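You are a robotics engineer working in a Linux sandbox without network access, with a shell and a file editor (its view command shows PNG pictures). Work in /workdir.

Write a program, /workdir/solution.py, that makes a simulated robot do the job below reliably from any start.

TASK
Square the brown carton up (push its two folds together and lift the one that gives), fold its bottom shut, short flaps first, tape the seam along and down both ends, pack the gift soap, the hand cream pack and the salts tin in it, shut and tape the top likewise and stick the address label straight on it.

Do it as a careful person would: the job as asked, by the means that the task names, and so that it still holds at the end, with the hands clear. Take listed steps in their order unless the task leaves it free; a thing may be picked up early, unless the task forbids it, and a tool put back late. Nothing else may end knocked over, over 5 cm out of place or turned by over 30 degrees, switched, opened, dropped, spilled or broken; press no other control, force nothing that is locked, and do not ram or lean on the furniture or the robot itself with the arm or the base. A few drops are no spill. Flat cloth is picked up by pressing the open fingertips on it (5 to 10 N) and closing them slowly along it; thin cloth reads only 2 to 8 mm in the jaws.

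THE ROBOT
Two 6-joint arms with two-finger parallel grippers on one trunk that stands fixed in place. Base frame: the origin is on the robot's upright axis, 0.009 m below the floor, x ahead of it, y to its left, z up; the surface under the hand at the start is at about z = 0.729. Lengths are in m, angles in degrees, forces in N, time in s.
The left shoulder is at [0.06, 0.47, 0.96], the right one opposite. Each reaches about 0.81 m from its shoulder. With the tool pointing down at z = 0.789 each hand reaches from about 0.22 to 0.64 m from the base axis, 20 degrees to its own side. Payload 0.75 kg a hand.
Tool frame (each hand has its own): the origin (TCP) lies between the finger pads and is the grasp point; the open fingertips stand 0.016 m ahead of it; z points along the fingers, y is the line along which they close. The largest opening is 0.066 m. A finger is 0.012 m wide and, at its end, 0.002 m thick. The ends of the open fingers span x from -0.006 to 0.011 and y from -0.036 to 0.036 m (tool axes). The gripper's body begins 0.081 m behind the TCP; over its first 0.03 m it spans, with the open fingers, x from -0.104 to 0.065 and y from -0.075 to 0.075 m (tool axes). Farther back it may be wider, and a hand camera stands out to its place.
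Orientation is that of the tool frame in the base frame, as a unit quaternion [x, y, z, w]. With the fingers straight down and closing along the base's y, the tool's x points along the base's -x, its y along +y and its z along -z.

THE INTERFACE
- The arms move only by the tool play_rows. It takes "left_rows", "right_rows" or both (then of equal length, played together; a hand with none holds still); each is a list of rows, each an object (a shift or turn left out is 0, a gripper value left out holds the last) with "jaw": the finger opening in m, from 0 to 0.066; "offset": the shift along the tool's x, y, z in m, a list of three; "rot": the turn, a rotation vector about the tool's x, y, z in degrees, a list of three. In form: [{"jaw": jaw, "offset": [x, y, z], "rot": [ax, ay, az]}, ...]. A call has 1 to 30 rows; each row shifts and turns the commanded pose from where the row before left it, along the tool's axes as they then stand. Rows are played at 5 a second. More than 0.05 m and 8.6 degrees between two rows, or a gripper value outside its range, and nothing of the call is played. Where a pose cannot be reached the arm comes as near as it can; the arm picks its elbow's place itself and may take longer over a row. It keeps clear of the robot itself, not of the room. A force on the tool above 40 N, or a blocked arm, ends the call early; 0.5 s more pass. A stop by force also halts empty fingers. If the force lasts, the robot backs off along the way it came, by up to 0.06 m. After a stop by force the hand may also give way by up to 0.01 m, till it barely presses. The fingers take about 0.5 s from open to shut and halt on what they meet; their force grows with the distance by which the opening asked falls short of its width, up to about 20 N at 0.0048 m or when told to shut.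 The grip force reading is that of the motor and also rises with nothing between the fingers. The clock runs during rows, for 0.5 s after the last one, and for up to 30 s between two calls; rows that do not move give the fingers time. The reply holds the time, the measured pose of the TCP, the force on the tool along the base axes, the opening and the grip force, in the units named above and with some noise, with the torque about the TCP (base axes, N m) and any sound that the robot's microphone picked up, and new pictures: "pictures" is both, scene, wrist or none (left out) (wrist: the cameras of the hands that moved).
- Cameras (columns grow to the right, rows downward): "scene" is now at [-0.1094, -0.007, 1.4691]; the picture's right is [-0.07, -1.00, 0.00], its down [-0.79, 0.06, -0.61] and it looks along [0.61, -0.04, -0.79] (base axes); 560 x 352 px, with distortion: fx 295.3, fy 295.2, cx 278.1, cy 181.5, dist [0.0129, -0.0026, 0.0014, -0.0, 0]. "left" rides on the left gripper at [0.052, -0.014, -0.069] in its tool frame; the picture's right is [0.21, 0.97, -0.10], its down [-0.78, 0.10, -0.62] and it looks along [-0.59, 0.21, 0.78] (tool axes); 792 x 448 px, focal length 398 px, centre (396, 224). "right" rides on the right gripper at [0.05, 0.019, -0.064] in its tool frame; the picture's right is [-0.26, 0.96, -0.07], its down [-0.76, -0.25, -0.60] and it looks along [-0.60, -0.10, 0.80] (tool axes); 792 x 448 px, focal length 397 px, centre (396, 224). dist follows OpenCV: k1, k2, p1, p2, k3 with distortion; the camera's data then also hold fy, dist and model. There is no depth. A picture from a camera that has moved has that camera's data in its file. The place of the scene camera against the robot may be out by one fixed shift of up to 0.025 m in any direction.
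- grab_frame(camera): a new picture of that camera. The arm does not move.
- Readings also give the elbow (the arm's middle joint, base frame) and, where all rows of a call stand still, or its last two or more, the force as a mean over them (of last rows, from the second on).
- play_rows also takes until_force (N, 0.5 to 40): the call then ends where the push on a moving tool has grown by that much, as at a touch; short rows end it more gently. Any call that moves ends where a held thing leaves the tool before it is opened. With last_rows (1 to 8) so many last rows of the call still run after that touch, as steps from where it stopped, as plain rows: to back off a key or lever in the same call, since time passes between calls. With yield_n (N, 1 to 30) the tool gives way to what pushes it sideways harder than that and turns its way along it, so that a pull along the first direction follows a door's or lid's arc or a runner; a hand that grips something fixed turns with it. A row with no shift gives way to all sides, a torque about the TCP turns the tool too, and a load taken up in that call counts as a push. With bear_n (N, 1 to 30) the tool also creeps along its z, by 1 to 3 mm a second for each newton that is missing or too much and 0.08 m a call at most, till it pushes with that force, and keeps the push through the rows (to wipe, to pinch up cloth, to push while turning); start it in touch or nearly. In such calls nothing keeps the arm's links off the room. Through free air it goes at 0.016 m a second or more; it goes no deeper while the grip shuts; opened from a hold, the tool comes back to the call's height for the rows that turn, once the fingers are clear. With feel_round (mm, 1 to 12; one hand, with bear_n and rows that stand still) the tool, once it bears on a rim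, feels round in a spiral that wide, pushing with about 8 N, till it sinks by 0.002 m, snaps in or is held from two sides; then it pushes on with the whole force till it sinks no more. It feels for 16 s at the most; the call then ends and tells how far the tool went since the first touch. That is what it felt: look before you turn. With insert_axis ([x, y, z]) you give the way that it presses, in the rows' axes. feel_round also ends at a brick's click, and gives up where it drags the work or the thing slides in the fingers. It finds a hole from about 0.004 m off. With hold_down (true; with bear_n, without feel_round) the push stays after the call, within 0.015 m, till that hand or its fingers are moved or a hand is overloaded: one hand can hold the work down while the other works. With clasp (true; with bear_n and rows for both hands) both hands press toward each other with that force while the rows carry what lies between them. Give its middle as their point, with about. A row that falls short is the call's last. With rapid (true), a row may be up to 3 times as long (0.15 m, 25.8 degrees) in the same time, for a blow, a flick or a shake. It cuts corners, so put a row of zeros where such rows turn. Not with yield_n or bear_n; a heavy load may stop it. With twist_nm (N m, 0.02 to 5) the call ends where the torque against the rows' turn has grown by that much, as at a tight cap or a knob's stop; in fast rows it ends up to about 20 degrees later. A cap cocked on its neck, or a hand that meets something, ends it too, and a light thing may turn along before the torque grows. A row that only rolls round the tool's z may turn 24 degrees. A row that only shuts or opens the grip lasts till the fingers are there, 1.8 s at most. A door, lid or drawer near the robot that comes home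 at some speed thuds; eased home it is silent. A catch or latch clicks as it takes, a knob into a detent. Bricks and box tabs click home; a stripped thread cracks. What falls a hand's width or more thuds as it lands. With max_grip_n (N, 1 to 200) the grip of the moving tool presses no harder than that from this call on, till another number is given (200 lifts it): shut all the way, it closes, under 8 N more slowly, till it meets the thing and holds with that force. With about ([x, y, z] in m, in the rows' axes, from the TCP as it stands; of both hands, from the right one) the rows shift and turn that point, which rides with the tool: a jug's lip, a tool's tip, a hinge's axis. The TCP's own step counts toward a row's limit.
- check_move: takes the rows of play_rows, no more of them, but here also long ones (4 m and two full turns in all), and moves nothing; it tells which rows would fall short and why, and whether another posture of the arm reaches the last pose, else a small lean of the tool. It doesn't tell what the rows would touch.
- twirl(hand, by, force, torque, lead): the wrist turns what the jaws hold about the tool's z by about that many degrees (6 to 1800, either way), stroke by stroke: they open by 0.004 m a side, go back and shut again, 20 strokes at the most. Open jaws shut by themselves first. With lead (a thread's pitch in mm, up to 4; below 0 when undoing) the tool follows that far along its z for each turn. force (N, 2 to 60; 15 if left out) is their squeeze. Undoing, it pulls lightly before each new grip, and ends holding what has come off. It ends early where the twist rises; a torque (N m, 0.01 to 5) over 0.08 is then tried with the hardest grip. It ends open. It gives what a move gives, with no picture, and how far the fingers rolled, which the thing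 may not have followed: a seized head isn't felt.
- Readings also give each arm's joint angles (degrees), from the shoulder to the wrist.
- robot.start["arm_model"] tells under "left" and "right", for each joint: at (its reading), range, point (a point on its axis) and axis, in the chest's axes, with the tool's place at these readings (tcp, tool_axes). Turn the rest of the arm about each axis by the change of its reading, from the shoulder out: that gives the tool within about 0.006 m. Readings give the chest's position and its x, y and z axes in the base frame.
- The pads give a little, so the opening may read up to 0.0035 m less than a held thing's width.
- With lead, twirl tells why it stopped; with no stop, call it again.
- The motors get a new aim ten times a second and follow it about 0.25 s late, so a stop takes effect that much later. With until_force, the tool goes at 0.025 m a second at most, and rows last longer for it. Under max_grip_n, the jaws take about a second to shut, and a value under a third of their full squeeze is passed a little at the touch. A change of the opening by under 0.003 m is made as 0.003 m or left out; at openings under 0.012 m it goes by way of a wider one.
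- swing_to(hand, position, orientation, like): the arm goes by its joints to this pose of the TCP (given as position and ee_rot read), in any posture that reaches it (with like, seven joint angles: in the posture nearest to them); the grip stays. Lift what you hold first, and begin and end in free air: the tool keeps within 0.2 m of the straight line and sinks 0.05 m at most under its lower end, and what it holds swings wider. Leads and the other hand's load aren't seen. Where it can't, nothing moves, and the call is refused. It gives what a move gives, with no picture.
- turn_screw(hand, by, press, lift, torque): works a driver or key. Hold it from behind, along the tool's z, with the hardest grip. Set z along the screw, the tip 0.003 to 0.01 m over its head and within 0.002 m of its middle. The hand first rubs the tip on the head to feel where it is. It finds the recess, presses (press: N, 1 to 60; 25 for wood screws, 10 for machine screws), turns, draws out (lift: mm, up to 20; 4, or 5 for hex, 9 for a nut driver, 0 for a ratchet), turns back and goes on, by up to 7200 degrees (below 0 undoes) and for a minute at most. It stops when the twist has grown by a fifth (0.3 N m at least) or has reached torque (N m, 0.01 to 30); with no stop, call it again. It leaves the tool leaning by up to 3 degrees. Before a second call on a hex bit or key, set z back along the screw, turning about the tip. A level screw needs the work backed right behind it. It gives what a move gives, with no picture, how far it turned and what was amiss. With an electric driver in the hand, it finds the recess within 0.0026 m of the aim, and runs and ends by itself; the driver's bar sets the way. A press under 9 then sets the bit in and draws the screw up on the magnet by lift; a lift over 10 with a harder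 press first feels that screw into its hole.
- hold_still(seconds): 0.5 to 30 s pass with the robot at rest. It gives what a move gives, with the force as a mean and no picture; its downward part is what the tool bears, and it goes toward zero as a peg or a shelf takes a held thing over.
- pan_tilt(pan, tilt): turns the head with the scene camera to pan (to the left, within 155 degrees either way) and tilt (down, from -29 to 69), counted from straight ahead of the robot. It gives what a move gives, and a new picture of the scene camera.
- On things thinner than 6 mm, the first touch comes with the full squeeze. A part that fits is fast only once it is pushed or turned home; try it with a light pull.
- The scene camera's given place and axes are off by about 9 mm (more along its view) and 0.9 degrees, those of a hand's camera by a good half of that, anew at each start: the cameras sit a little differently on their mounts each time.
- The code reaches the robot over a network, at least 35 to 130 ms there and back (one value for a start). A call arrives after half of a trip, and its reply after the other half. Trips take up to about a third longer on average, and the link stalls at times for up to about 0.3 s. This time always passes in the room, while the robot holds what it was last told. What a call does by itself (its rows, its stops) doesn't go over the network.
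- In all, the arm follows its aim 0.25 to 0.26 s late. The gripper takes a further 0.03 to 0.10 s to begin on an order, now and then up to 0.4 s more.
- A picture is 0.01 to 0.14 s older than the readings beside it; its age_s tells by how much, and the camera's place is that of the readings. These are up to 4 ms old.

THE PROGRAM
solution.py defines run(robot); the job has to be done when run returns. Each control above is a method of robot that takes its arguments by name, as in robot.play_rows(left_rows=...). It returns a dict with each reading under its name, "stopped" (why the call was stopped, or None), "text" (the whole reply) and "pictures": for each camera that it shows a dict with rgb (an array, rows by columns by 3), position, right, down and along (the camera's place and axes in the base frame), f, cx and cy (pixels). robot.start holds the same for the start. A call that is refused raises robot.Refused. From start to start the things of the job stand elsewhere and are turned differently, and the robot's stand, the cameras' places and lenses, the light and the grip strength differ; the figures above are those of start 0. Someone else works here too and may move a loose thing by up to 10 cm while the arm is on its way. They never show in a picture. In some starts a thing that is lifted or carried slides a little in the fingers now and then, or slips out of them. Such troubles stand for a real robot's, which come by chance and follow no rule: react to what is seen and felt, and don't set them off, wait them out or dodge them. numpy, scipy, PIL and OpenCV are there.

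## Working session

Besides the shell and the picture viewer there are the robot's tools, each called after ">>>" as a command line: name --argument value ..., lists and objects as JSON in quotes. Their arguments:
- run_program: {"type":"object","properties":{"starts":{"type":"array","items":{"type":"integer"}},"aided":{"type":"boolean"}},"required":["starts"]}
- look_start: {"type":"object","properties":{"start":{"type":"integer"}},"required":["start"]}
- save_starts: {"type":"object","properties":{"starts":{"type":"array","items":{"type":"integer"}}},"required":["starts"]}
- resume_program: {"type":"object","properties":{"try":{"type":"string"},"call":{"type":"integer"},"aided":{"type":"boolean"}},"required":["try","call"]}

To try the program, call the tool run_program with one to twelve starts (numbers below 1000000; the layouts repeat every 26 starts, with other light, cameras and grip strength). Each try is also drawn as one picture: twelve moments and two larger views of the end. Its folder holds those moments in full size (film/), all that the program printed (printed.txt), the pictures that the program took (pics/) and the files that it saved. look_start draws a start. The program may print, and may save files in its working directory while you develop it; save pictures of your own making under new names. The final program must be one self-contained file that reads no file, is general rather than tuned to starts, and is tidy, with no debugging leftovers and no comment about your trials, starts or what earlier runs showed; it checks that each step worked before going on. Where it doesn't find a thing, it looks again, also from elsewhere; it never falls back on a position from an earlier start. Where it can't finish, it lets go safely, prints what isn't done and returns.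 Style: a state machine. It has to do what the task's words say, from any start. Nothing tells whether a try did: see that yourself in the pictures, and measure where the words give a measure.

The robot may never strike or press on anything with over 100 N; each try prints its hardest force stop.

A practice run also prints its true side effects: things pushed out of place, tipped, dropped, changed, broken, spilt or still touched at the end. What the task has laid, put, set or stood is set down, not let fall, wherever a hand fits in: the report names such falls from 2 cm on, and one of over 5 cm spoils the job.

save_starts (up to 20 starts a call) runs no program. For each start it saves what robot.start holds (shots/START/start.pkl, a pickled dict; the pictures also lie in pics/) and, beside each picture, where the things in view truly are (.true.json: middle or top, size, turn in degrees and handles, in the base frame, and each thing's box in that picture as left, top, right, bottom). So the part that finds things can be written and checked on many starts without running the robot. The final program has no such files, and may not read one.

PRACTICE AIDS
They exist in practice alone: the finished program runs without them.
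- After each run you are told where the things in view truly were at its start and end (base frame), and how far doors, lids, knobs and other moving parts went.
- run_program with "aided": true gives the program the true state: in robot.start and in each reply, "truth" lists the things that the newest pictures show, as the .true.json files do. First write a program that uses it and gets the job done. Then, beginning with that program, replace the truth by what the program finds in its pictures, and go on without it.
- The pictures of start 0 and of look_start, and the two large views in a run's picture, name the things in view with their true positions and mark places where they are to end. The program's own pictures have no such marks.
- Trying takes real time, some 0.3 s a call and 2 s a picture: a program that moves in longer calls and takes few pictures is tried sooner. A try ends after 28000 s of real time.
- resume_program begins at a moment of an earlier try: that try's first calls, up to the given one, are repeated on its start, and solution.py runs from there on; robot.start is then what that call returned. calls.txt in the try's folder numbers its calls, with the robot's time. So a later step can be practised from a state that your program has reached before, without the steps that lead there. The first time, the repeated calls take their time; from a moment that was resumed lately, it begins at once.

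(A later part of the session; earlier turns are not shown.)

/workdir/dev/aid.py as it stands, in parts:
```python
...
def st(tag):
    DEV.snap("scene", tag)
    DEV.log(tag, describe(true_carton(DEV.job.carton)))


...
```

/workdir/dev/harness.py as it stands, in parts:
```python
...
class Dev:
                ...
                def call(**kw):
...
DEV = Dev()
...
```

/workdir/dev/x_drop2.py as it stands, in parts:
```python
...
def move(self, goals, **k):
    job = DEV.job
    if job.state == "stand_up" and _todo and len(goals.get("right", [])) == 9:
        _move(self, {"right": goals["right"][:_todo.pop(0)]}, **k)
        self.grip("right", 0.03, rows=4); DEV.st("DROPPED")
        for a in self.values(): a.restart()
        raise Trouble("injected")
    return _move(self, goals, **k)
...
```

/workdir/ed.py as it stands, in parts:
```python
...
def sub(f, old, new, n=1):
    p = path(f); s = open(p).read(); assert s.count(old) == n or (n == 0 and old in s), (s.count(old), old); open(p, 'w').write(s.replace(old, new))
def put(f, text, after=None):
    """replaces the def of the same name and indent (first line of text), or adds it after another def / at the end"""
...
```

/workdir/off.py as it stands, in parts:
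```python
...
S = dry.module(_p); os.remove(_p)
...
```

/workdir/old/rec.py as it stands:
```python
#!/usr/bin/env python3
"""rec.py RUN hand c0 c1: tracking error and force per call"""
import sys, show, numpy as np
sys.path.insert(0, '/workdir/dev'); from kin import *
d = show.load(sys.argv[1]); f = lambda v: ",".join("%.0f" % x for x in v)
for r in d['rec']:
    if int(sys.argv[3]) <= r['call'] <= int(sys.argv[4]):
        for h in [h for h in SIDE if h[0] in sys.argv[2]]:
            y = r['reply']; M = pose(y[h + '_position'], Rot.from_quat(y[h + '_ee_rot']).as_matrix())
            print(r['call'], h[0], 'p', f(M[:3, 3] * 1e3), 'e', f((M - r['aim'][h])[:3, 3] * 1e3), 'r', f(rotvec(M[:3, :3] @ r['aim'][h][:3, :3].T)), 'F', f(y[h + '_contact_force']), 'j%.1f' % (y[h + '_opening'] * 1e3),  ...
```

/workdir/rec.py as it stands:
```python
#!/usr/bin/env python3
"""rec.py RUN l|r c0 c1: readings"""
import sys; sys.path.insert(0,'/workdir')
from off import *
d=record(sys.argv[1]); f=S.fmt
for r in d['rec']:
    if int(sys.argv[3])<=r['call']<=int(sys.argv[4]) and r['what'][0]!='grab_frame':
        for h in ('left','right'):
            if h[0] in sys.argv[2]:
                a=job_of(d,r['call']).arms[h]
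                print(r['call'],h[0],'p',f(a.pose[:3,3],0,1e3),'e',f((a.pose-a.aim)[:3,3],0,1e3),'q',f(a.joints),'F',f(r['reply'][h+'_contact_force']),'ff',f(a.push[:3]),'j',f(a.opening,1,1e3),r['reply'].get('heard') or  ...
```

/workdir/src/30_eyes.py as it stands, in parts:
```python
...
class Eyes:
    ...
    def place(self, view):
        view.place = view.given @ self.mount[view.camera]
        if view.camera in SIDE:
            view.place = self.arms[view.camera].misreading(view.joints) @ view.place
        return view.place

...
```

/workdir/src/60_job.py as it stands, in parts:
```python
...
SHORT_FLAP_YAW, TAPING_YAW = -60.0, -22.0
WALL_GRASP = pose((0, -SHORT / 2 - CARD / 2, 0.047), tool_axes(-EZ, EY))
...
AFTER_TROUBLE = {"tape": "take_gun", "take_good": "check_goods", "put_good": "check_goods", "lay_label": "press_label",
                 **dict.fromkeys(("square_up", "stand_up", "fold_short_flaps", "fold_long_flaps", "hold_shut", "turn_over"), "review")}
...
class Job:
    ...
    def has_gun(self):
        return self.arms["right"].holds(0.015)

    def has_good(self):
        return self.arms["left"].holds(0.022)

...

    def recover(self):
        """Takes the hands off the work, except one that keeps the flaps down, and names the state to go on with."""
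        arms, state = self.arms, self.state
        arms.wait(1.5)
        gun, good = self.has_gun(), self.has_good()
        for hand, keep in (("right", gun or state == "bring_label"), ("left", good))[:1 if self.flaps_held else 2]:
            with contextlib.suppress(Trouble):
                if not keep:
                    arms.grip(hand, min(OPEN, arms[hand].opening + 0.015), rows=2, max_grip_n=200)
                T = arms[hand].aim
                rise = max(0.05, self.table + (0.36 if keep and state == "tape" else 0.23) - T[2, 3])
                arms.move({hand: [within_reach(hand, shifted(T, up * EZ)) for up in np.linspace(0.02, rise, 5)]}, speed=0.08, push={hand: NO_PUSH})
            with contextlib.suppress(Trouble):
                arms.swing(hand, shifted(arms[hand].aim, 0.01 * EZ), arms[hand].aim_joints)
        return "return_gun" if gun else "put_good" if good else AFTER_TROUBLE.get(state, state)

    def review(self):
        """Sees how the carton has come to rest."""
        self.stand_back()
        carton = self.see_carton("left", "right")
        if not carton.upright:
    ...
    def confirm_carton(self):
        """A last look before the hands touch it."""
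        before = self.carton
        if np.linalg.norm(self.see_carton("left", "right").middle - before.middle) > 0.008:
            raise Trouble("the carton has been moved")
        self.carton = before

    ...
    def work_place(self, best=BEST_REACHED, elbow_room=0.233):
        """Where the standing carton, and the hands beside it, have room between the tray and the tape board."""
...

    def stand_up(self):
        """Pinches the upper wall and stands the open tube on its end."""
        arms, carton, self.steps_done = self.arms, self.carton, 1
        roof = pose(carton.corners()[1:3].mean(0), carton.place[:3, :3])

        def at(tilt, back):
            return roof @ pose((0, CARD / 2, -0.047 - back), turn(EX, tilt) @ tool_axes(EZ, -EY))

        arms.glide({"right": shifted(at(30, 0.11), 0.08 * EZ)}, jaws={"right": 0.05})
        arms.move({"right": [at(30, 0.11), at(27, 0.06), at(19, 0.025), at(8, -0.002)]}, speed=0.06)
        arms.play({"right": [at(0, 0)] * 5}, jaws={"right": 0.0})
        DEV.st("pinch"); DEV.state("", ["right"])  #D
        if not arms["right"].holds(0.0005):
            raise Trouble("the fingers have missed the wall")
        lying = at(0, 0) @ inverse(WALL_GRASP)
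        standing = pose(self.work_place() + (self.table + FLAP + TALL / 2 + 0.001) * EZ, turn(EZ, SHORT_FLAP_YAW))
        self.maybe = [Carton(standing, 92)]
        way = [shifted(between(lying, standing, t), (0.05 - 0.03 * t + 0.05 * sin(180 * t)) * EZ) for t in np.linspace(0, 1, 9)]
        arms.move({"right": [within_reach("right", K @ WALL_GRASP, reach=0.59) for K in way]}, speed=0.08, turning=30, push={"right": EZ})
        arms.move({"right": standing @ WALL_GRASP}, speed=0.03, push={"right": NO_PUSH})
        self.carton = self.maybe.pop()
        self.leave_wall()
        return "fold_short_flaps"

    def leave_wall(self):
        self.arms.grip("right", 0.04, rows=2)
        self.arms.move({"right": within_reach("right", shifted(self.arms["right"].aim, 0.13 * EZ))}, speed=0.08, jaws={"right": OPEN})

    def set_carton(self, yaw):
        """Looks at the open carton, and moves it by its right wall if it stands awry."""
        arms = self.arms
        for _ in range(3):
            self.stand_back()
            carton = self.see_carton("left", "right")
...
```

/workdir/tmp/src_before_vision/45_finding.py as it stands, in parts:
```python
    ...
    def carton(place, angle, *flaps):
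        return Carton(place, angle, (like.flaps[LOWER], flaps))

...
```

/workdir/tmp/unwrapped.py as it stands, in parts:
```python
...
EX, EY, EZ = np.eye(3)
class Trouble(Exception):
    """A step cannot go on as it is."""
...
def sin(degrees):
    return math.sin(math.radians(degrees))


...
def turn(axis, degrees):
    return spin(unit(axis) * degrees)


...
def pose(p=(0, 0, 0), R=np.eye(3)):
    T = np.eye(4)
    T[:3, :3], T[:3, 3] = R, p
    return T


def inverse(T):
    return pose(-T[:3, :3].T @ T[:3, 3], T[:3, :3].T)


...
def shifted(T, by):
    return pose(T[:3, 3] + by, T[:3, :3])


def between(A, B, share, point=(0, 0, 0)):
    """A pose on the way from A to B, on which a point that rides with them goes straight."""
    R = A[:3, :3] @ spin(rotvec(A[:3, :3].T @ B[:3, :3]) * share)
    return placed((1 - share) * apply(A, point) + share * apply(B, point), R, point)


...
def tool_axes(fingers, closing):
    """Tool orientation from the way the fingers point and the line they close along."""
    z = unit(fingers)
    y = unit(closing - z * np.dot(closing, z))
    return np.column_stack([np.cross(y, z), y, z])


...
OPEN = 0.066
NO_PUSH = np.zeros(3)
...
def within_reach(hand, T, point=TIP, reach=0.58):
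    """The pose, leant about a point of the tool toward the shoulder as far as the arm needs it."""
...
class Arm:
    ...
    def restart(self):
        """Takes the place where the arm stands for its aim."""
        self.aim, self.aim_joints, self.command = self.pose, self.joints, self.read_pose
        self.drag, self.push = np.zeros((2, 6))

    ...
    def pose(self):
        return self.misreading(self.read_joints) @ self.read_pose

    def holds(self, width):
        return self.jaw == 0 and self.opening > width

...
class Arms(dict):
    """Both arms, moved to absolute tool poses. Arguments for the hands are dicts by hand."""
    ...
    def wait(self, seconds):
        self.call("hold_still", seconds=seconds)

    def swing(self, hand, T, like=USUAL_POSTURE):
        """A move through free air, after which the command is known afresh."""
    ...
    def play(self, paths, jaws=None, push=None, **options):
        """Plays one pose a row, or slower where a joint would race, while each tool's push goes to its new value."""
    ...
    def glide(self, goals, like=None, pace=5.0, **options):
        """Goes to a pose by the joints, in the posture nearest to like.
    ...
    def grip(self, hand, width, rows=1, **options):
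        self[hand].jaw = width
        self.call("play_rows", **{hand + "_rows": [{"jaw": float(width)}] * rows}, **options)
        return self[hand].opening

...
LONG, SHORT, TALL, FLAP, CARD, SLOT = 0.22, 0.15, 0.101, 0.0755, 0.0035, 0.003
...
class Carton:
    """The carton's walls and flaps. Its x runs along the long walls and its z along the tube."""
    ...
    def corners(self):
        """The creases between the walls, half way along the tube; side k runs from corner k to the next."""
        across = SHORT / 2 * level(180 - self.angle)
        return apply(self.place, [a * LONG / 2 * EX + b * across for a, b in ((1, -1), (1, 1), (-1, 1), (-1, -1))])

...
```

```bash
cd /workdir && cut -c1-150 $(ls -d runs/* | tail -1)/log.txt | grep "==\|TROU\|DROP\|seen\|STOP\|heard\|pinch" | head -40
```

```text
[124] == stand_up t=198
[128] pinch 422,-91,801 y90 t0 a91
[131] DROPPED 384,-75,870 y62 t33 a90
[131] TROUBLE stand_up:1398 move:2161 Trouble('injected')
[138] == review t=226
[142] TROUBLE review:1108 see_carton:1152 Unseen('the carton is not as it should be')
[149] == review t=271
[153] TROUBLE review:1108 see_carton:1152 Unseen('the carton is not as it should be')
[160] == review t=314
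[164] TROUBLE review:1108 see_carton:1152 Unseen('the carton is not as it should be')
[171] == review t=355
[175] TROUBLE review:1108 see_carton:1152 Unseen('the carton is not as it should be')
```

```bash
cd /workdir && ./py mos.py -s 0.5 87/131,142/100,40,560,320 87/f1; ./rec.py 87 r 128 140 | cut -c1-150
```

```text
129 r p 365,-91,971 e -2,-0,2 q 74,36,85,-73,92,57 F -4,-12,1 ff 0,0,1 j 2.6  
130 r p 365,-91,972 e -2,-0,3 q 74,36,84,-73,92,57 F -3,-10,1 ff 0,0,1 j 31.0  
132 r p 365,-91,972 e 0,0,0 q 74,36,84,-73,92,57 F -2,-10,1 ff 0,0,0 j 31.0  
133 r p 365,-91,972 e -0,-0,-0 q 74,36,84,-73,92,57 F -0,-2,0 ff 0,0,0 j 46.1  
134 r p 365,-91,1026 e 0,0,4 q 74,31,81,-74,95,50 F -0,2,-9 ff 0,0,0 j 46.1  
135 r p 365,-91,1030 e -0,0,8 q 74,31,81,-74,95,48 F 1,2,-8 ff 0,0,0 j 46.1  
136 r p 365,-91,1030 e -0,1,-2 q 74,31,81,-74,95,48 F 1,1,-7 ff 0,0,0 j 46.1  
137 r p 365,-91,1030 e -0,1,-2 q 74,31,81,-74,95,48 F 1,0,-7 ff 0,0,0 j 46.1  
138 r p 365,-91,1030 e -0,1,-2 q 74,31,81,-74,95,48 F 2,1,-7 ff 0,0,0 j 46.1  
139 r p 303,-357,1037 e 1,2,1 q 21,-17,112,6,85,-51 F 9,4,4 ff 0,0,0 j 66.1  
```

View /workdir/tmp/a.png

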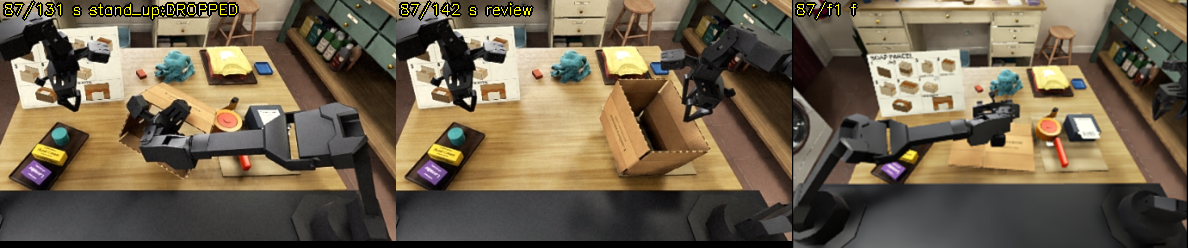

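```bash
cd /workdir && grep -h -o "TROUBLE [a-z_]*.*held thing" runs/0[5-8]*/log.txt | awk '{print $2}' | cut -d: -f1 | sort | uniq -c; ./py - <<'E'
from ed import *
put(60,'''
    def recover(self):
        """Takes the hands off the work, except one that keeps the flaps down, and names the state to go on with."""
        arms, state = self.arms, self.state
        arms.wait(1.5)
        gun, good = self.has_gun(), self.has_good()
        for hand, keep in (("right", gun or state == "bring_label"), ("left", good))[:1 if self.flaps_held else 2]:
            with contextlib.suppress(Trouble):
                if not keep:
                    arms.grip(hand, min(OPEN, arms[hand].opening + 0.015), rows=2, max_grip_n=200)
                if (hand, state) == ("right", "stand_up"):
                    arms.move({hand: out_of_tube(arms[hand].aim)}, speed=0.06, jaws={hand: 0.05})
            with contextlib.suppress(Trouble):
                T = arms[hand].aim
                rise = max(0.05, self.table + (0.36 if keep and state == "tape" else 0.23) - T[2, 3])
                arms.move({hand: [within_reach(hand, shifted(T, up * EZ)) for up in np.linspace(0.02, rise, 5)]}, speed=0.08, push={hand: NO_PUSH})
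            with contextlib.suppress(Trouble):
                arms.swing(hand, shifted(arms[hand].aim, 0.01 * EZ), arms[hand].aim_joints)
        return "return_gun" if gun else "put_good" if good else AFTER_TROUBLE.get(state, state)
''')
put(60,'''
def out_of_tube(grasp):
    """The way back from a pinch of the lying tube's upper wall; the hand tips up to clear the trunk."""
    return [grasp @ pose(-back * EZ, turn(EX, -tilt)) for tilt, back in ((8, -0.002), (19, 0.025), (27, 0.06), (30, 0.11))]
''','facing')
sub(60,'''        roof = pose(carton.corners()[1:3].mean(0), carton.place[:3, :3])

        def at(tilt, back):
            return roof @ pose((0, CARD / 2, -0.047 - back), turn(EX, tilt) @ tool_axes(EZ, -EY))

        arms.glide({"right": shifted(at(30, 0.11), 0.08 * EZ)}, jaws={"right": 0.05})
        arms.move({"right": [at(30, 0.11), at(27, 0.06), at(19, 0.025), at(8, -0.002)]}, speed=0.06)
        arms.play({"right": [at(0, 0)] * 5}, jaws={"right": 0.0})
''','''        roof = pose(carton.corners()[1:3].mean(0), carton.place[:3, :3])
        grasp = roof @ pose((0, CARD / 2, -0.047), tool_axes(EZ, -EY))
        way_in = out_of_tube(grasp)[::-1]
        arms.glide({"right": shifted(way_in[0], 0.08 * EZ)}, jaws={"right": 0.05})
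        self.confirm_carton()
        arms.move({"right": way_in}, speed=0.06)
        arms.play({"right": [grasp] * 5}, jaws={"right": 0.0})
''')
sub(60,'lying = at(0, 0) @ inverse(WALL_GRASP)','lying = grasp @ inverse(WALL_GRASP)')
E
./py - <<'E'
from off import *
at=lambda tilt,back:S.pose((0,S.CARD/2,-0.047-back),S.turn(S.EX,tilt)@S.tool_axes(S.EZ,-S.EY))
print(np.abs(S.out_of_tube(at(0,0))[-1]-at(30,.11)).max())
E
./mk.py -r 84:105 stand_up -s fold_long_flaps aid x_drop2
```

```text
      1 take_good
      3 take_gun
      1 tape
0.0
resume runs/084_start105 124
```

>>> resume_program --try "runs/084_start105" --call 124 --aided true

```text
start 105: the program ran to its end; ended at 363 s after 55 calls; force stops 0; side effects: parcel is still touched; picture: runs/088_start105/film.png
truly, at the start (base frame, m): gift soap middle [0.273, 0.364, 0.741], turned 58.0 degrees; brown carton inside top [0.375, 0.042, 0.799], turned -95.0 degrees; hand cream pack middle [0.344, 0.342, 0.744], turned -108.0 degrees; salts tin middle [0.418, 0.321, 0.748], turned 140.0 degrees; address label middle [0.447, -0.451, 0.804], turned -88.0 degrees; brown carton back bottom flap middle [0.319, -0.104, 0.731], turned to 0.0 degrees (shut 90.0, open 0.0); brown carton back wall middle [0.407, -0.111, 0.731], turned to 178.0 degrees (shut 90.0, open 0.0); brown carton front bottom flap middle [0.331, 0.045, 0.722], turned to 0.0 degrees (shut 90.0, open 0.0); brown carton left bottom flap middle [0.338, 0.08, 0.729], turned to 0.0 degrees (shut 90.0, open 0.0); brown carton left wall middle [0.422, 0.073, 0.729], turned to 2.0 degrees (shut 90.0, open 0.0); brown carton back top flap middle [0.496, -0.118, 0.731], turned to 0.0 degrees (shut 90.0, open 0.0);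 brown carton front top flap middle [0.508, 0.031, 0.722], turned to 0.0 degrees (shut 90.0, open 0.0); order tray middle [0.355, 0.344, 0.726], turned -114.0 degrees; brown carton left top flap middle [0.507, 0.067, 0.729], turned to 0.0 degrees (shut 90.0, open 0.0); carton leaflet middle [0.697, 0.324, 0.853], turned -83.0 degrees; red tape gun middle [0.436, -0.306, 0.757], turned 2.0 degrees
truly, at the end (base frame, m): brown carton middle [0.221, -0.022, 0.804], turned -96.0 degrees; gift soap middle [0.273, 0.364, 0.741], turned 58.0 degrees; brown carton inside top [0.238, -0.024, 0.891], turned -96.0 degrees; hand cream pack middle [0.344, 0.342, 0.744], turned -108.0 degrees; salts tin middle [0.418, 0.321, 0.748], turned 140.0 degrees; address label middle [0.447, -0.451, 0.804], turned -88.0 degrees; brown carton left bottom flap middle [0.219, 0.084, 0.918], turned to -0.0 degrees (shut 90.0, open 0.0); brown carton left wall middle [0.282, 0.078, 0.862], turned to 85.3 degrees (shut 90.0, open 0.0); brown carton back bottom flap middle [0.254, -0.038, 0.978], turned to -0.9 degrees (shut 90.0, open 0.0); brown carton back wall middle [0.32, -0.045, 0.919], turned to 94.7 degrees (shut 90.0, open 0.0); brown carton left top flap middle [0.345, 0.07, 0.805], turned to 1.3 degrees (shut 90.0, open 0.0); brown carton right bottom flap middle [0.195, -0.138, 0.917], turned to -0.0 degrees (shut 90.0, open 0.0); brown carton right wall middle [0.259, -0.145, 0.861], turned to 85.3 degrees (shut 90.0, open 0.0); brown carton back top flap middle [0.386, -0.052, 0.86], turned to 0.0 degrees (shut 90.0, open 0.0); brown carton right top flap middle [0.322, -0.151, 0.805], turned to -0.0 degrees (shut 90.0, open 0.0); red tape gun middle [0.436, -0.306, 0.757],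 turned 2.0 degrees
truly, parts that move: brown carton back bottom flap turns from 90 (shut) to 0 (open) degrees: 0 at the start, -0.9 to 1.6 on the way, -0.9 at the end; brown carton back wall turns from 90 (shut) to 0 (open) degrees: 178 at the start, 87.7 to 178 on the way, 94.7 at the end; brown carton front bottom flap turns from 90 (shut) to 0 (open) degrees: 0 at the start, 0 to 0 on the way, 0 at the end; brown carton left bottom flap turns from 90 (shut) to 0 (open) degrees: 0 at the start, 0 to 0 on the way, -0 at the end; brown carton left wall turns from 90 (shut) to 0 (open) degrees: 2 at the start, 2 to 92.3 on the way, 85.3 at the end; brown carton back top flap turns from 90 (shut) to 0 (open) degrees: 0 at the start, 0 to 0 on the way, 0 at the end; brown carton front top flap turns from 90 (shut) to 0 (open) degrees: 0 at the start, 0 to 1.5 on the way, 1.5 at the end; brown carton left top flap turns from 90 (shut) to 0 (open) degrees: 0 at the start, 0 to 1.3 on the way, 1.3 at the end
stand_up: injected
review: the carton is not as it should be
review: the carton is not as it should be
review: the carton is not as it should be
review: the carton is not as it should be
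```

```bash
cd /workdir && cut -c1-150 $(ls -d runs/* | tail -1)/log.txt | grep "==\|TROU\|DROP\|seen\|STOP\|heard\|pinch" | head -40
```

```text
[124] == stand_up t=198
[128] seen 413,-95,801 y88 t0 a93 err -2,-2,2 -0,0,1 0.70
[131] pinch 421,-89,801 y90 t0 a91
[134] DROPPED 384,-75,870 y62 t33 a90
[134] TROUBLE stand_up:1405 move:2168 Trouble('injected')
[142] == review t=229
[146] TROUBLE review:1116 see_carton:1160 Unseen('the carton is not as it should be')
[153] == review t=274
[157] TROUBLE review:1116 see_carton:1160 Unseen('the carton is not as it should be')
[164] == review t=316
[168] TROUBLE review:1116 see_carton:1160 Unseen('the carton is not as it should be')
[175] == review t=358
[179] TROUBLE review:1116 see_carton:1160 Unseen('the carton is not as it should be')
```

```bash
cd /workdir && ./py - <<'E'
from ed import *
sub(60,'''                if (hand, state) == ("right", "stand_up"):
                    arms.move({hand: out_of_tube(arms[hand].aim)}, speed=0.06, jaws={hand: 0.05})
            with contextlib.suppress(Trouble):
''','')
put(60,'''
    def stand_up(self):
        """Pinches the upper wall and stands the open tube on its end."""
        arms, carton, self.steps_done = self.arms, self.carton, 1
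        roof = pose(carton.corners()[1:3].mean(0), carton.place[:3, :3])
        grasp = roof @ pose((0, CARD / 2, -0.047), tool_axes(EZ, -EY))
        lying = grasp @ inverse(WALL_GRASP)
        standing = pose(self.work_place() + (self.table + FLAP + TALL / 2 + 0.001) * EZ, turn(EZ, SHORT_FLAP_YAW))
        arc = [shifted(between(lying, standing, t), (0.05 - 0.03 * t + 0.05 * sin(180 * t)) * EZ) for t in np.linspace(0, 1, 9)]
        way_in, way_up = out_of_tube(grasp)[::-1], [within_reach("right", K @ WALL_GRASP, reach=0.59) for K in arc]
        arms.glide({"right": shifted(way_in[0], 0.08 * EZ)}, jaws={"right": 0.05})
        self.confirm_carton()
        self.maybe = [Carton(standing, 92)]
        try:
            arms.move({"right": way_in}, speed=0.06)
            arms.play({"right": [grasp] * 5}, jaws={"right": 0.0})
            DEV.st("pinch"); DEV.state("", ["right"])  #D
            if not arms["right"].holds(0.0005):
                raise Trouble("the fingers have missed the wall")
            arms.move({"right": way_up}, speed=0.08, turning=30, push={"right": EZ})
        except Trouble:
            # In the air the tube would hang on the opened fingers, so it is laid back first.
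            if arms["right"].holds(0.0005):
                reached = np.argmin([np.linalg.norm(T - arms["right"].aim) for T in way_up])
                arms.move({"right": [*way_up[reached::-1], grasp]}, speed=0.05, turning=30, push={"right": NO_PUSH})
            arms.grip("right", 0.05, rows=2)
            arms.move({"right": out_of_tube(arms["right"].aim)}, speed=0.06)
            raise
        arms.move({"right": standing @ WALL_GRASP}, speed=0.03, push={"right": NO_PUSH})
        self.carton = self.maybe.pop()
        self.leave_wall()
        return "fold_short_flaps"
''')
E
cat > dev/x_drop2.py <<'E'


_move, _todo = Arms.move, [5, 2, 7]
def move(self, goals, **k):
    job = DEV.job
    if job.state == "stand_up" and _todo and len(goals.get("right", [])) == 9:
        n = _todo.pop(0)
        _move(self, {"right": goals["right"][:n]}, **k)
        if n != 5:
            self.call("play_rows", right_rows=[{"jaw": 0.066}, {"offset": [0, 0, -0.07]}, {}, {}], rapid=True); self.grip("right", 0.0, rows=3); DEV.st("DROPPED")
        for a in self.values(): a.restart()
        raise Trouble("injected")
    return _move(self, goals, **k)
Arms.move = move
E
./mk.py -r 84:105 stand_up -s fold_long_flaps aid x_drop2
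```

```text
resume runs/084_start105 124
```

>>> resume_program --try "runs/084_start105" --call 124 --aided true

```text
start 105: the program ran to its end; ended at 367 s after 69 calls; force stops 0; side effects: none; picture: runs/089_start105/film.png
truly, at the start (base frame, m): gift soap middle [0.273, 0.364, 0.741], turned 58.0 degrees; brown carton inside top [0.375, 0.042, 0.799], turned -95.0 degrees; hand cream pack middle [0.344, 0.342, 0.744], turned -108.0 degrees; salts tin middle [0.418, 0.321, 0.748], turned 140.0 degrees; address label middle [0.447, -0.451, 0.804], turned -88.0 degrees; brown carton back bottom flap middle [0.319, -0.104, 0.731], turned to 0.0 degrees (shut 90.0, open 0.0); brown carton back wall middle [0.407, -0.111, 0.731], turned to 178.0 degrees (shut 90.0, open 0.0); brown carton front bottom flap middle [0.331, 0.045, 0.722], turned to 0.0 degrees (shut 90.0, open 0.0); brown carton left bottom flap middle [0.338, 0.08, 0.729], turned to 0.0 degrees (shut 90.0, open 0.0); brown carton left wall middle [0.422, 0.073, 0.729], turned to 2.0 degrees (shut 90.0, open 0.0); brown carton back top flap middle [0.496, -0.118, 0.731], turned to 0.0 degrees (shut 90.0, open 0.0); brown carton front top flap middle [0.508, 0.031, 0.722], turned to 0.0 degrees (shut 90.0, open 0.0); order tray middle [0.355, 0.344, 0.726], turned -114.0 degrees; brown carton left top flap middle [0.507, 0.067, 0.729], turned to 0.0 degrees (shut 90.0, open 0.0); carton leaflet middle [0.697, 0.324, 0.853], turned -83.0 degrees; red tape gun middle [0.436, -0.306, 0.757], turned 2.0 degrees
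truly, at the end (base frame, m): brown carton middle [0.36, -0.154, 0.746], turned -50.0 degrees; gift soap middle [0.273, 0.364, 0.741], turned 58.0 degrees; hand cream pack middle [0.344, 0.342, 0.744], turned -108.0 degrees; salts tin middle [0.418, 0.321, 0.748], turned 140.0 degrees; address label middle [0.447, -0.451, 0.804], turned -88.0 degrees; brown carton right wall middle [0.451, -0.238, 0.82], turned to 81.3 degrees (shut 90.0, open 0.0); brown carton right bottom flap middle [0.387, -0.292, 0.837], turned to 0.1 degrees (shut 90.0, open 0.0); brown carton back wall middle [0.398, -0.151, 0.894], turned to 98.7 degrees (shut 90.0, open 0.0); brown carton right top flap middle [0.514, -0.185, 0.802], turned to -0.0 degrees (shut 90.0, open 0.0); brown carton back bottom flap middle [0.332, -0.207, 0.914], turned to -1.0 degrees (shut 90.0, open 0.0); red tape gun middle [0.436, -0.306, 0.757], turned 2.0 degrees; label feeder middle [0.473, -0.45, 0.766], turned -88.0 degrees; brown carton back top flap middle [0.465, -0.095, 0.876], turned to 0.1 degrees (shut 90.0, open 0.0); carton leaflet middle [0.697, 0.324, 0.853], turned -83.0 degrees; tape board middle [0.44, -0.381, 0.724], turned -88.0 degrees; brown carton left top flap middle [0.371, -0.014, 0.803], turned to 1.3 degrees (shut 90.0, open 0.0)
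truly, parts that move: brown carton back bottom flap turns from 90 (shut) to 0 (open) degrees: 0 at the start, -1.5 to 1.3 on the way, -1 at the end; brown carton back wall turns from 90 (shut) to 0 (open) degrees: 178 at the start, 87.7 to 178 on the way, 98.7 at the end; brown carton front bottom flap turns from 90 (shut) to 0 (open) degrees: 0 at the start, 0 to 1.1 on the way, 1.1 at the end; brown carton left bottom flap turns from 90 (shut) to 0 (open) degrees: 0 at the start, 0 to 0 on the way, 0 at the end; brown carton left wall turns from 90 (shut) to 0 (open) degrees: 2 at the start, 2 to 92.3 on the way, 81.3 at the end; brown carton back top flap turns from 90 (shut) to 0 (open) degrees: 0 at the start, 0 to 0.1 on the way, 0.1 at the end; brown carton front top flap turns from 90 (shut) to 0 (open) degrees: 0 at the start, 0 to 0 on the way, 0 at the end; brown carton left top flap turns from 90 (shut) to 0 (open) degrees: 0 at the start, 0 to 1.3 on the way, 1.3 at the end
stand_up: injected
stand_up: injected
review: the carton is not as it should be
review: the carton is not as it should be
review: the carton is not as it should be
```

```bash
cd /workdir && cut -c1-150 $(ls -d runs/* | tail -1)/log.txt | grep "==\|TROU\|DROP\|seen\|STOP\|heard\|pinch" | head -40
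```

```text
[124] == stand_up t=198
[128] seen 413,-95,801 y88 t0 a93 err -2,-2,2 -0,0,2 0.68
[131] pinch 422,-90,801 y90 t1 a91
[135] TROUBLE stand_up:1403 move:2176 Trouble('injected')
[142] == review t=235
[146] seen 427,-96,801 y85 t0 a90 err -1,-2,2 -0,0,1 0.72
[146] == stand_up t=241
[150] seen 427,-96,801 y85 t0 a90 err -2,-2,2 -0,0,1 0.69
[153] pinch 437,-93,801 y87 t0 a89
[157] DROPPED 366,-74,875 y69 t14 a87
[160] TROUBLE stand_up:1403 move:2176 Trouble('injected')
[167] == review t=278
[171] TROUBLE review:1113 see_carton:1157 Unseen('the carton is not as it should be')
[178] == review t=322
[182] TROUBLE review:1113 see_carton:1157 Unseen('the carton is not as it should be')
[189] == review t=364
[193] TROUBLE review:1113 see_carton:1157 Unseen('the carton is not as it should be')
```

```bash
cd /workdir && ./py mos.py -s 0.5 89/157,171/100,40,560,320; ./rec.py 89 r 154 166 | cut -c1-110
```

```text
154 r p 378,-92,949 e -1,-1,-2 q 74,37,94,-85,87,53 F 0,-4,-5 ff 0,0,1 j 2.6  
155 r p 312,-73,956 e -67,19,5 q 82,37,92,-80,94,53 F 0,-3,-5 ff 0,0,1 j 65.8  
156 r p 312,-73,956 e -68,18,5 q 82,37,92,-80,94,53 F 1,-2,0 ff 0,0,1 j 2.6  
158 r p 384,-86,898 e 4,7,21 q 73,43,102,-100,83,58 F -3,-10,5 ff 0,0,0 j 2.6  
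159 r p 384,-85,899 e 3,7,22 q 73,43,102,-100,84,57 F -3,-10,5 ff 0,0,0 j 49.9  
160 r p 274,-76,893 e 4,8,15 q 84,28,107,-70,69,42 F 2,12,-7 ff 0,0,0 j 49.9  
161 r p 274,-77,893 e 4,7,16 q 84,27,107,-70,69,42 F 2,12,-8 ff 0,0,0 j 49.9  
162 r p 274,-79,893 e 4,5,16 q 84,27,107,-69,69,42 F 1,6,-6 ff 0,0,0 j 65.0  
163 r p 273,-78,968 e 3,5,16 q 84,19,104,-66,74,31 F 1,1,-8 ff 0,0,0 j 65.0  
164 r p 272,-80,965 e 1,3,13 q 84,19,104,-65,74,29 F 2,12,-5 ff 0,0,0 j 65.0  
165 r p 271,-80,965 e 1,3,3 q 85,19,104,-65,74,29 F 2,13,-4 ff 0,0,0 j 65.0  
166 r p 271,-80,965 e 1,3,3 q 85,19,104,-65,74,29 F 2,13,-4 ff 0,0,0 j 65.0  
```

View /workdir/tmp/a.png

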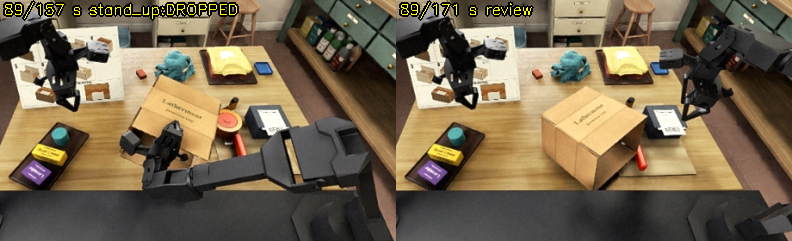

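```bash
cd /workdir; ./mk.py aid && ./py dry.py | grep -c TROUBLE; ./mk.py
```

```text
0
```

>>> run_program --starts '[116,117,118,119,120,121,122,123,124,125,126,127]'

```text
start 116: the program ran to its end; ended at 1113 s after 749 calls; force stops 0; side effects: none; picture: runs/090_start116/film.png
truly, at the start (base frame, m): brown carton middle [0.427, 0.041, 0.716], turned -84.0 degrees; gift soap middle [0.398, 0.246, 0.736], turned 99.0 degrees; brown carton inside top [0.383, 0.036, 0.793], turned -84.0 degrees; hand cream pack middle [0.479, 0.251, 0.735], turned 94.0 degrees; salts tin middle [0.549, 0.286, 0.741], turned 65.0 degrees; address label middle [0.462, -0.481, 0.798], turned -95.0 degrees; brown carton back bottom flap middle [0.356, -0.118, 0.725], turned to 0.0 degrees (shut 90.0, open 0.0); brown carton back wall middle [0.444, -0.108, 0.725], turned to 178.0 degrees (shut 90.0, open 0.0); brown carton front bottom flap middle [0.339, 0.031, 0.716], turned to 0.0 degrees (shut 90.0, open 0.0); brown carton left bottom flap middle [0.339, 0.066, 0.723], turned to 0.0 degrees (shut 90.0, open 0.0); brown carton back top flap middle [0.533, -0.098, 0.725], turned to 0.0 degrees (shut 90.0, open 0.0); brown carton left wall middle [0.423, 0.076, 0.723], turned to 2.0 degrees (shut 90.0, open 0.0); order tray middle [0.479, 0.268, 0.72], turned -85.0 degrees; brown carton left top flap middle [0.508, 0.086, 0.723], turned to 0.0 degrees (shut 90.0, open 0.0); red tape gun middle [0.467, -0.335, 0.751], turned -5.0 degrees; brown carton front top flap middle [0.516, 0.051, 0.716], turned to 0.0 degrees (shut 90.0, open 0.0)
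truly, at the end (base frame, m): brown carton middle [0.425, 0.057, 0.767], turned -24.0 degrees; address label middle [0.393, -0.045, 0.819], turned -114.0 degrees; brown carton left top flap middle [0.33, 0.017, 0.814], turned to 89.9 degrees (shut 90.0, open 0.0); red tape gun middle [0.469, -0.336, 0.751], turned -1.0 degrees; brown carton back top flap middle [0.384, -0.051, 0.817], turned to 90.2 degrees (shut 90.0, open 0.0); brown carton front top flap middle [0.409, 0.022, 0.817], turned to 90.2 degrees (shut 90.0, open 0.0); brown carton back wall middle [0.369, -0.086, 0.767], turned to 92.5 degrees (shut 90.0, open 0.0); order tray middle [0.479, 0.268, 0.72], turned -85.0 degrees; brown carton left wall middle [0.294, 0.031, 0.767], turned to 87.5 degrees (shut 90.0, open 0.0); tape board middle [0.463, -0.41, 0.718], turned -95.0 degrees; brown carton right top flap middle [0.464, -0.045, 0.814], turned to 89.9 degrees (shut 90.0, open 0.0); label feeder middle [0.488, -0.483, 0.76], turned -95.0 degrees; brown carton right wall middle [0.499, -0.059, 0.767], turned to 87.5 degrees (shut 90.0, open 0.0); brown carton back bottom flap middle [0.384, -0.051, 0.716], turned to 90.0 degrees (shut 90.0, open 0.0)
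truly, parts that move: brown carton back bottom flap turns from 90 (shut) to 0 (open) degrees: 0 at the start, -3.8 to 90.3 on the way, 90 at the end; brown carton back wall turns from 90 (shut) to 0 (open) degrees: 178 at the start, 45 to 178 on the way, 92.5 at the end; brown carton front bottom flap turns from 90 (shut) to 0 (open) degrees: 0 at the start, 0 to 90.3 on the way, 90 at the end; brown carton left bottom flap turns from 90 (shut) to 0 (open) degrees: 0 at the start, 0 to 144.4 on the way, 89.8 at the end; brown carton back top flap turns from 90 (shut) to 0 (open) degrees: 0 at the start, -1.7 to 90.3 on the way, 90.2 at the end; brown carton left wall turns from 90 (shut) to 0 (open) degrees: 2 at the start, 2 to 135 on the way, 87.5 at the end; brown carton left top flap turns from 90 (shut) to 0 (open) degrees: 0 at the start, 0 to 129.2 on the way, 89.9 at the end; brown carton front top flap turns from 90 (shut) to 0 (open) degrees: 0 at the start, 0 to 90.3 on the way, 90.2 at the end

start 117: the program ran to its end; ended at 2873 s after 2725 calls; force stops 0; side effects: none; picture: runs/090_start117/film.png
truly, at the start (base frame, m): brown carton middle [0.406, -0.008, 0.726], turned -100.0 degrees; gift soap middle [0.371, 0.337, 0.746], turned 76.0 degrees; brown carton inside top [0.362, 0.0, 0.803], turned -100.0 degrees; hand cream pack middle [0.445, 0.309, 0.745], turned 51.0 degrees; salts tin middle [0.497, 0.264, 0.752], turned -7.0 degrees; address label middle [0.395, -0.5, 0.807], turned -101.0 degrees; brown carton back bottom flap middle [0.291, -0.139, 0.735], turned to 0.0 degrees (shut 90.0, open 0.0); order tray middle [0.438, 0.285, 0.73], turned -125.0 degrees; brown carton front bottom flap middle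 [0.319, 0.008, 0.726], turned to 0.0 degrees (shut 90.0, open 0.0); brown carton left bottom flap middle [0.329, 0.042, 0.732], turned to 0.0 degrees (shut 90.0, open 0.0); brown carton back wall middle [0.379, -0.155, 0.735], turned to 178.0 degrees (shut 90.0, open 0.0); brown carton left wall middle [0.412, 0.027, 0.732], turned to 2.0 degrees (shut 90.0, open 0.0); brown carton left top flap middle [0.496, 0.011, 0.732], turned to 0.0 degrees (shut 90.0, open 0.0); brown carton back top flap middle [0.466, -0.171, 0.735], turned to 0.0 degrees (shut 90.0, open 0.0); brown carton front top flap middle [0.493, -0.024, 0.726], turned to 0.0 degrees (shut 90.0, open 0.0); carton leaflet middle [0.726, 0.239, 0.857], turned -94.0 degrees
truly, at the end (base frame, m): brown carton middle [0.431, 0.056, 0.851], turned 156.0 degrees; gift soap middle [0.371, 0.337, 0.746], turned 76.0 degrees; brown carton inside top [0.4, -0.014, 0.895], turned 156.0 degrees; hand cream pack middle [0.445, 0.309, 0.745], turned 51.0 degrees; salts tin middle [0.497, 0.264, 0.752], turned -7.0 degrees; address label middle [0.395, -0.5, 0.807], turned -101.0 degrees; tape board middle [0.404, -0.43, 0.728], turned -101.0 degrees; red tape gun middle [0.411, -0.349, 0.761], turned 11.0 degrees; label feeder middle [0.421, -0.505, 0.77], turned -101.0 degrees; brown carton front bottom flap middle [0.416, 0.021, 0.901], turned to 90.3 degrees (shut 90.0, open 0.0); brown carton right bottom flap middle [0.33, 0.015, 0.897], turned to 90.7 degrees (shut 90.0, open 0.0); brown carton back bottom flap middle [0.379, -0.047, 0.901], turned to 90.2 degrees (shut 90.0, open 0.0); brown carton right wall middle [0.295, 0.032, 0.851], turned to 87.8 degrees (shut 90.0, open 0.0); brown carton back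 top flap middle [0.364, -0.082, 0.762], turned to 0.7 degrees (shut 90.0, open 0.0); brown carton back wall middle [0.364, -0.082, 0.851], turned to 92.2 degrees (shut 90.0, open 0.0); brown carton right top flap middle [0.295, 0.032, 0.766], turned to 0.0 degrees (shut 90.0, open 0.0)
truly, parts that move: brown carton back bottom flap turns from 90 (shut) to 0 (open) degrees: 0 at the start, -6 to 90.3 on the way, 90.2 at the end; brown carton front bottom flap turns from 90 (shut) to 0 (open) degrees: 0 at the start, 0 to 90.3 on the way, 90.3 at the end; brown carton left bottom flap turns from 90 (shut) to 0 (open) degrees: 0 at the start, 0 to 146.6 on the way, 90 at the end; brown carton back wall turns from 90 (shut) to 0 (open) degrees: 178 at the start, 45 to 178 on the way, 92.2 at the end; brown carton left wall turns from 90 (shut) to 0 (open) degrees: 2 at the start, 2 to 135 on the way, 87.8 at the end; brown carton left top flap turns from 90 (shut) to 0 (open) degrees: 0 at the start, 0 to 1.8 on the way, 0.9 at the end; brown carton back top flap turns from 90 (shut) to 0 (open) degrees: 0 at the start, -1.6 to 1.5 on the way, 0.7 at the end; brown carton front top flap turns from 90 (shut) to 0 (open) degrees: 0 at the start, 0 to 1.5 on the way, 0.8 at the end
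return_gun: the right arm cannot reach [ 0.377 -0.374  0.866]
return_gun: the right arm cannot reach [ 0.377 -0.374  0.851]
return_gun: the right arm cannot reach [ 0.376 -0.374  0.851]
return_gun: the right arm cannot reach [ 0.376 -0.374  0.836]
return_gun: the right arm cannot reach [ 0.376 -0.374  0.82 ]
return_gun: the right arm cannot reach [ 0.376 -0.374  0.805]
return_gun: the right arm cannot reach [ 0.376 -0.373  0.762]
return_gun: right hand out of reach, approached as far as the arm can
Not done: shutting and taping its bottom, packing the goods, shutting and taping the top, sticking the label on, putting the tape gun back

start 118: the program ran to its end; ended at 1194 s after 750 calls; force stops 0; side effects: none; picture: runs/090_start118/film.png
truly, at the start (base frame, m): brown carton middle [0.486, 0.127, 0.725], turned -89.0 degrees; gift soap middle [0.548, 0.424, 0.745], turned -101.0 degrees; brown carton inside top [0.442, 0.127, 0.802], turned -89.0 degrees; hand cream pack middle [0.474, 0.459, 0.745], turned -134.0 degrees; salts tin middle [0.416, 0.515, 0.752], turned 142.0 degrees; address label middle [0.588, -0.365, 0.807], turned -85.0 degrees; brown carton back bottom flap middle [0.4, -0.024, 0.734], turned to 0.1 degrees (shut 90.0, open 0.0); brown carton left bottom flap middle [0.401, 0.161, 0.732], turned to 0.1 degrees (shut 90.0, open 0.0); brown carton front bottom flap middle [0.398, 0.126, 0.725], turned to -0.1 degrees (shut 90.0, open 0.0); order tray middle [0.483, 0.459, 0.729], turned 56.0 degrees; brown carton left wall middle [0.486, 0.163, 0.732], turned to 2.0 degrees (shut 90.0, open 0.0); brown carton back wall middle [0.489, -0.022, 0.734], turned to 178.0 degrees (shut 90.0, open 0.0); brown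 carton left top flap middle [0.571, 0.164, 0.732], turned to 0.1 degrees (shut 90.0, open 0.0); brown carton back top flap middle [0.577, -0.021, 0.734], turned to 0.1 degrees (shut 90.0, open 0.0)
truly, at the end (base frame, m): brown carton middle [0.419, 0.057, 0.776], turned -24.0 degrees; address label middle [0.384, -0.043, 0.828], turned -113.0 degrees; brown carton left top flap middle [0.324, 0.017, 0.823], turned to 89.9 degrees (shut 90.0, open 0.0); brown carton front top flap middle [0.403, 0.022, 0.826], turned to 90.2 degrees (shut 90.0, open 0.0); brown carton back top flap middle [0.378, -0.051, 0.826], turned to 90.2 degrees (shut 90.0, open 0.0); brown carton back wall middle [0.363, -0.086, 0.776], turned to 92.5 degrees (shut 90.0, open 0.0); brown carton left wall middle [0.288, 0.03, 0.776], turned to 87.5 degrees (shut 90.0, open 0.0); brown carton right top flap middle [0.458, -0.046, 0.823], turned to 89.9 degrees (shut 90.0, open 0.0); brown carton right wall middle [0.493, -0.06, 0.776], turned to 87.5 degrees (shut 90.0, open 0.0); order tray middle [0.483, 0.459, 0.729], turned 56.0 degrees; brown carton front bottom flap middle [0.403, 0.022, 0.725], turned to 90.0 degrees (shut 90.0, open 0.0); red tape gun middle [0.573, -0.218, 0.76], turned 7.0 degrees; tape board middle [0.578, -0.296, 0.727], turned -85.0 degrees; label feeder middle [0.614, -0.363, 0.769], turned -85.0 degrees
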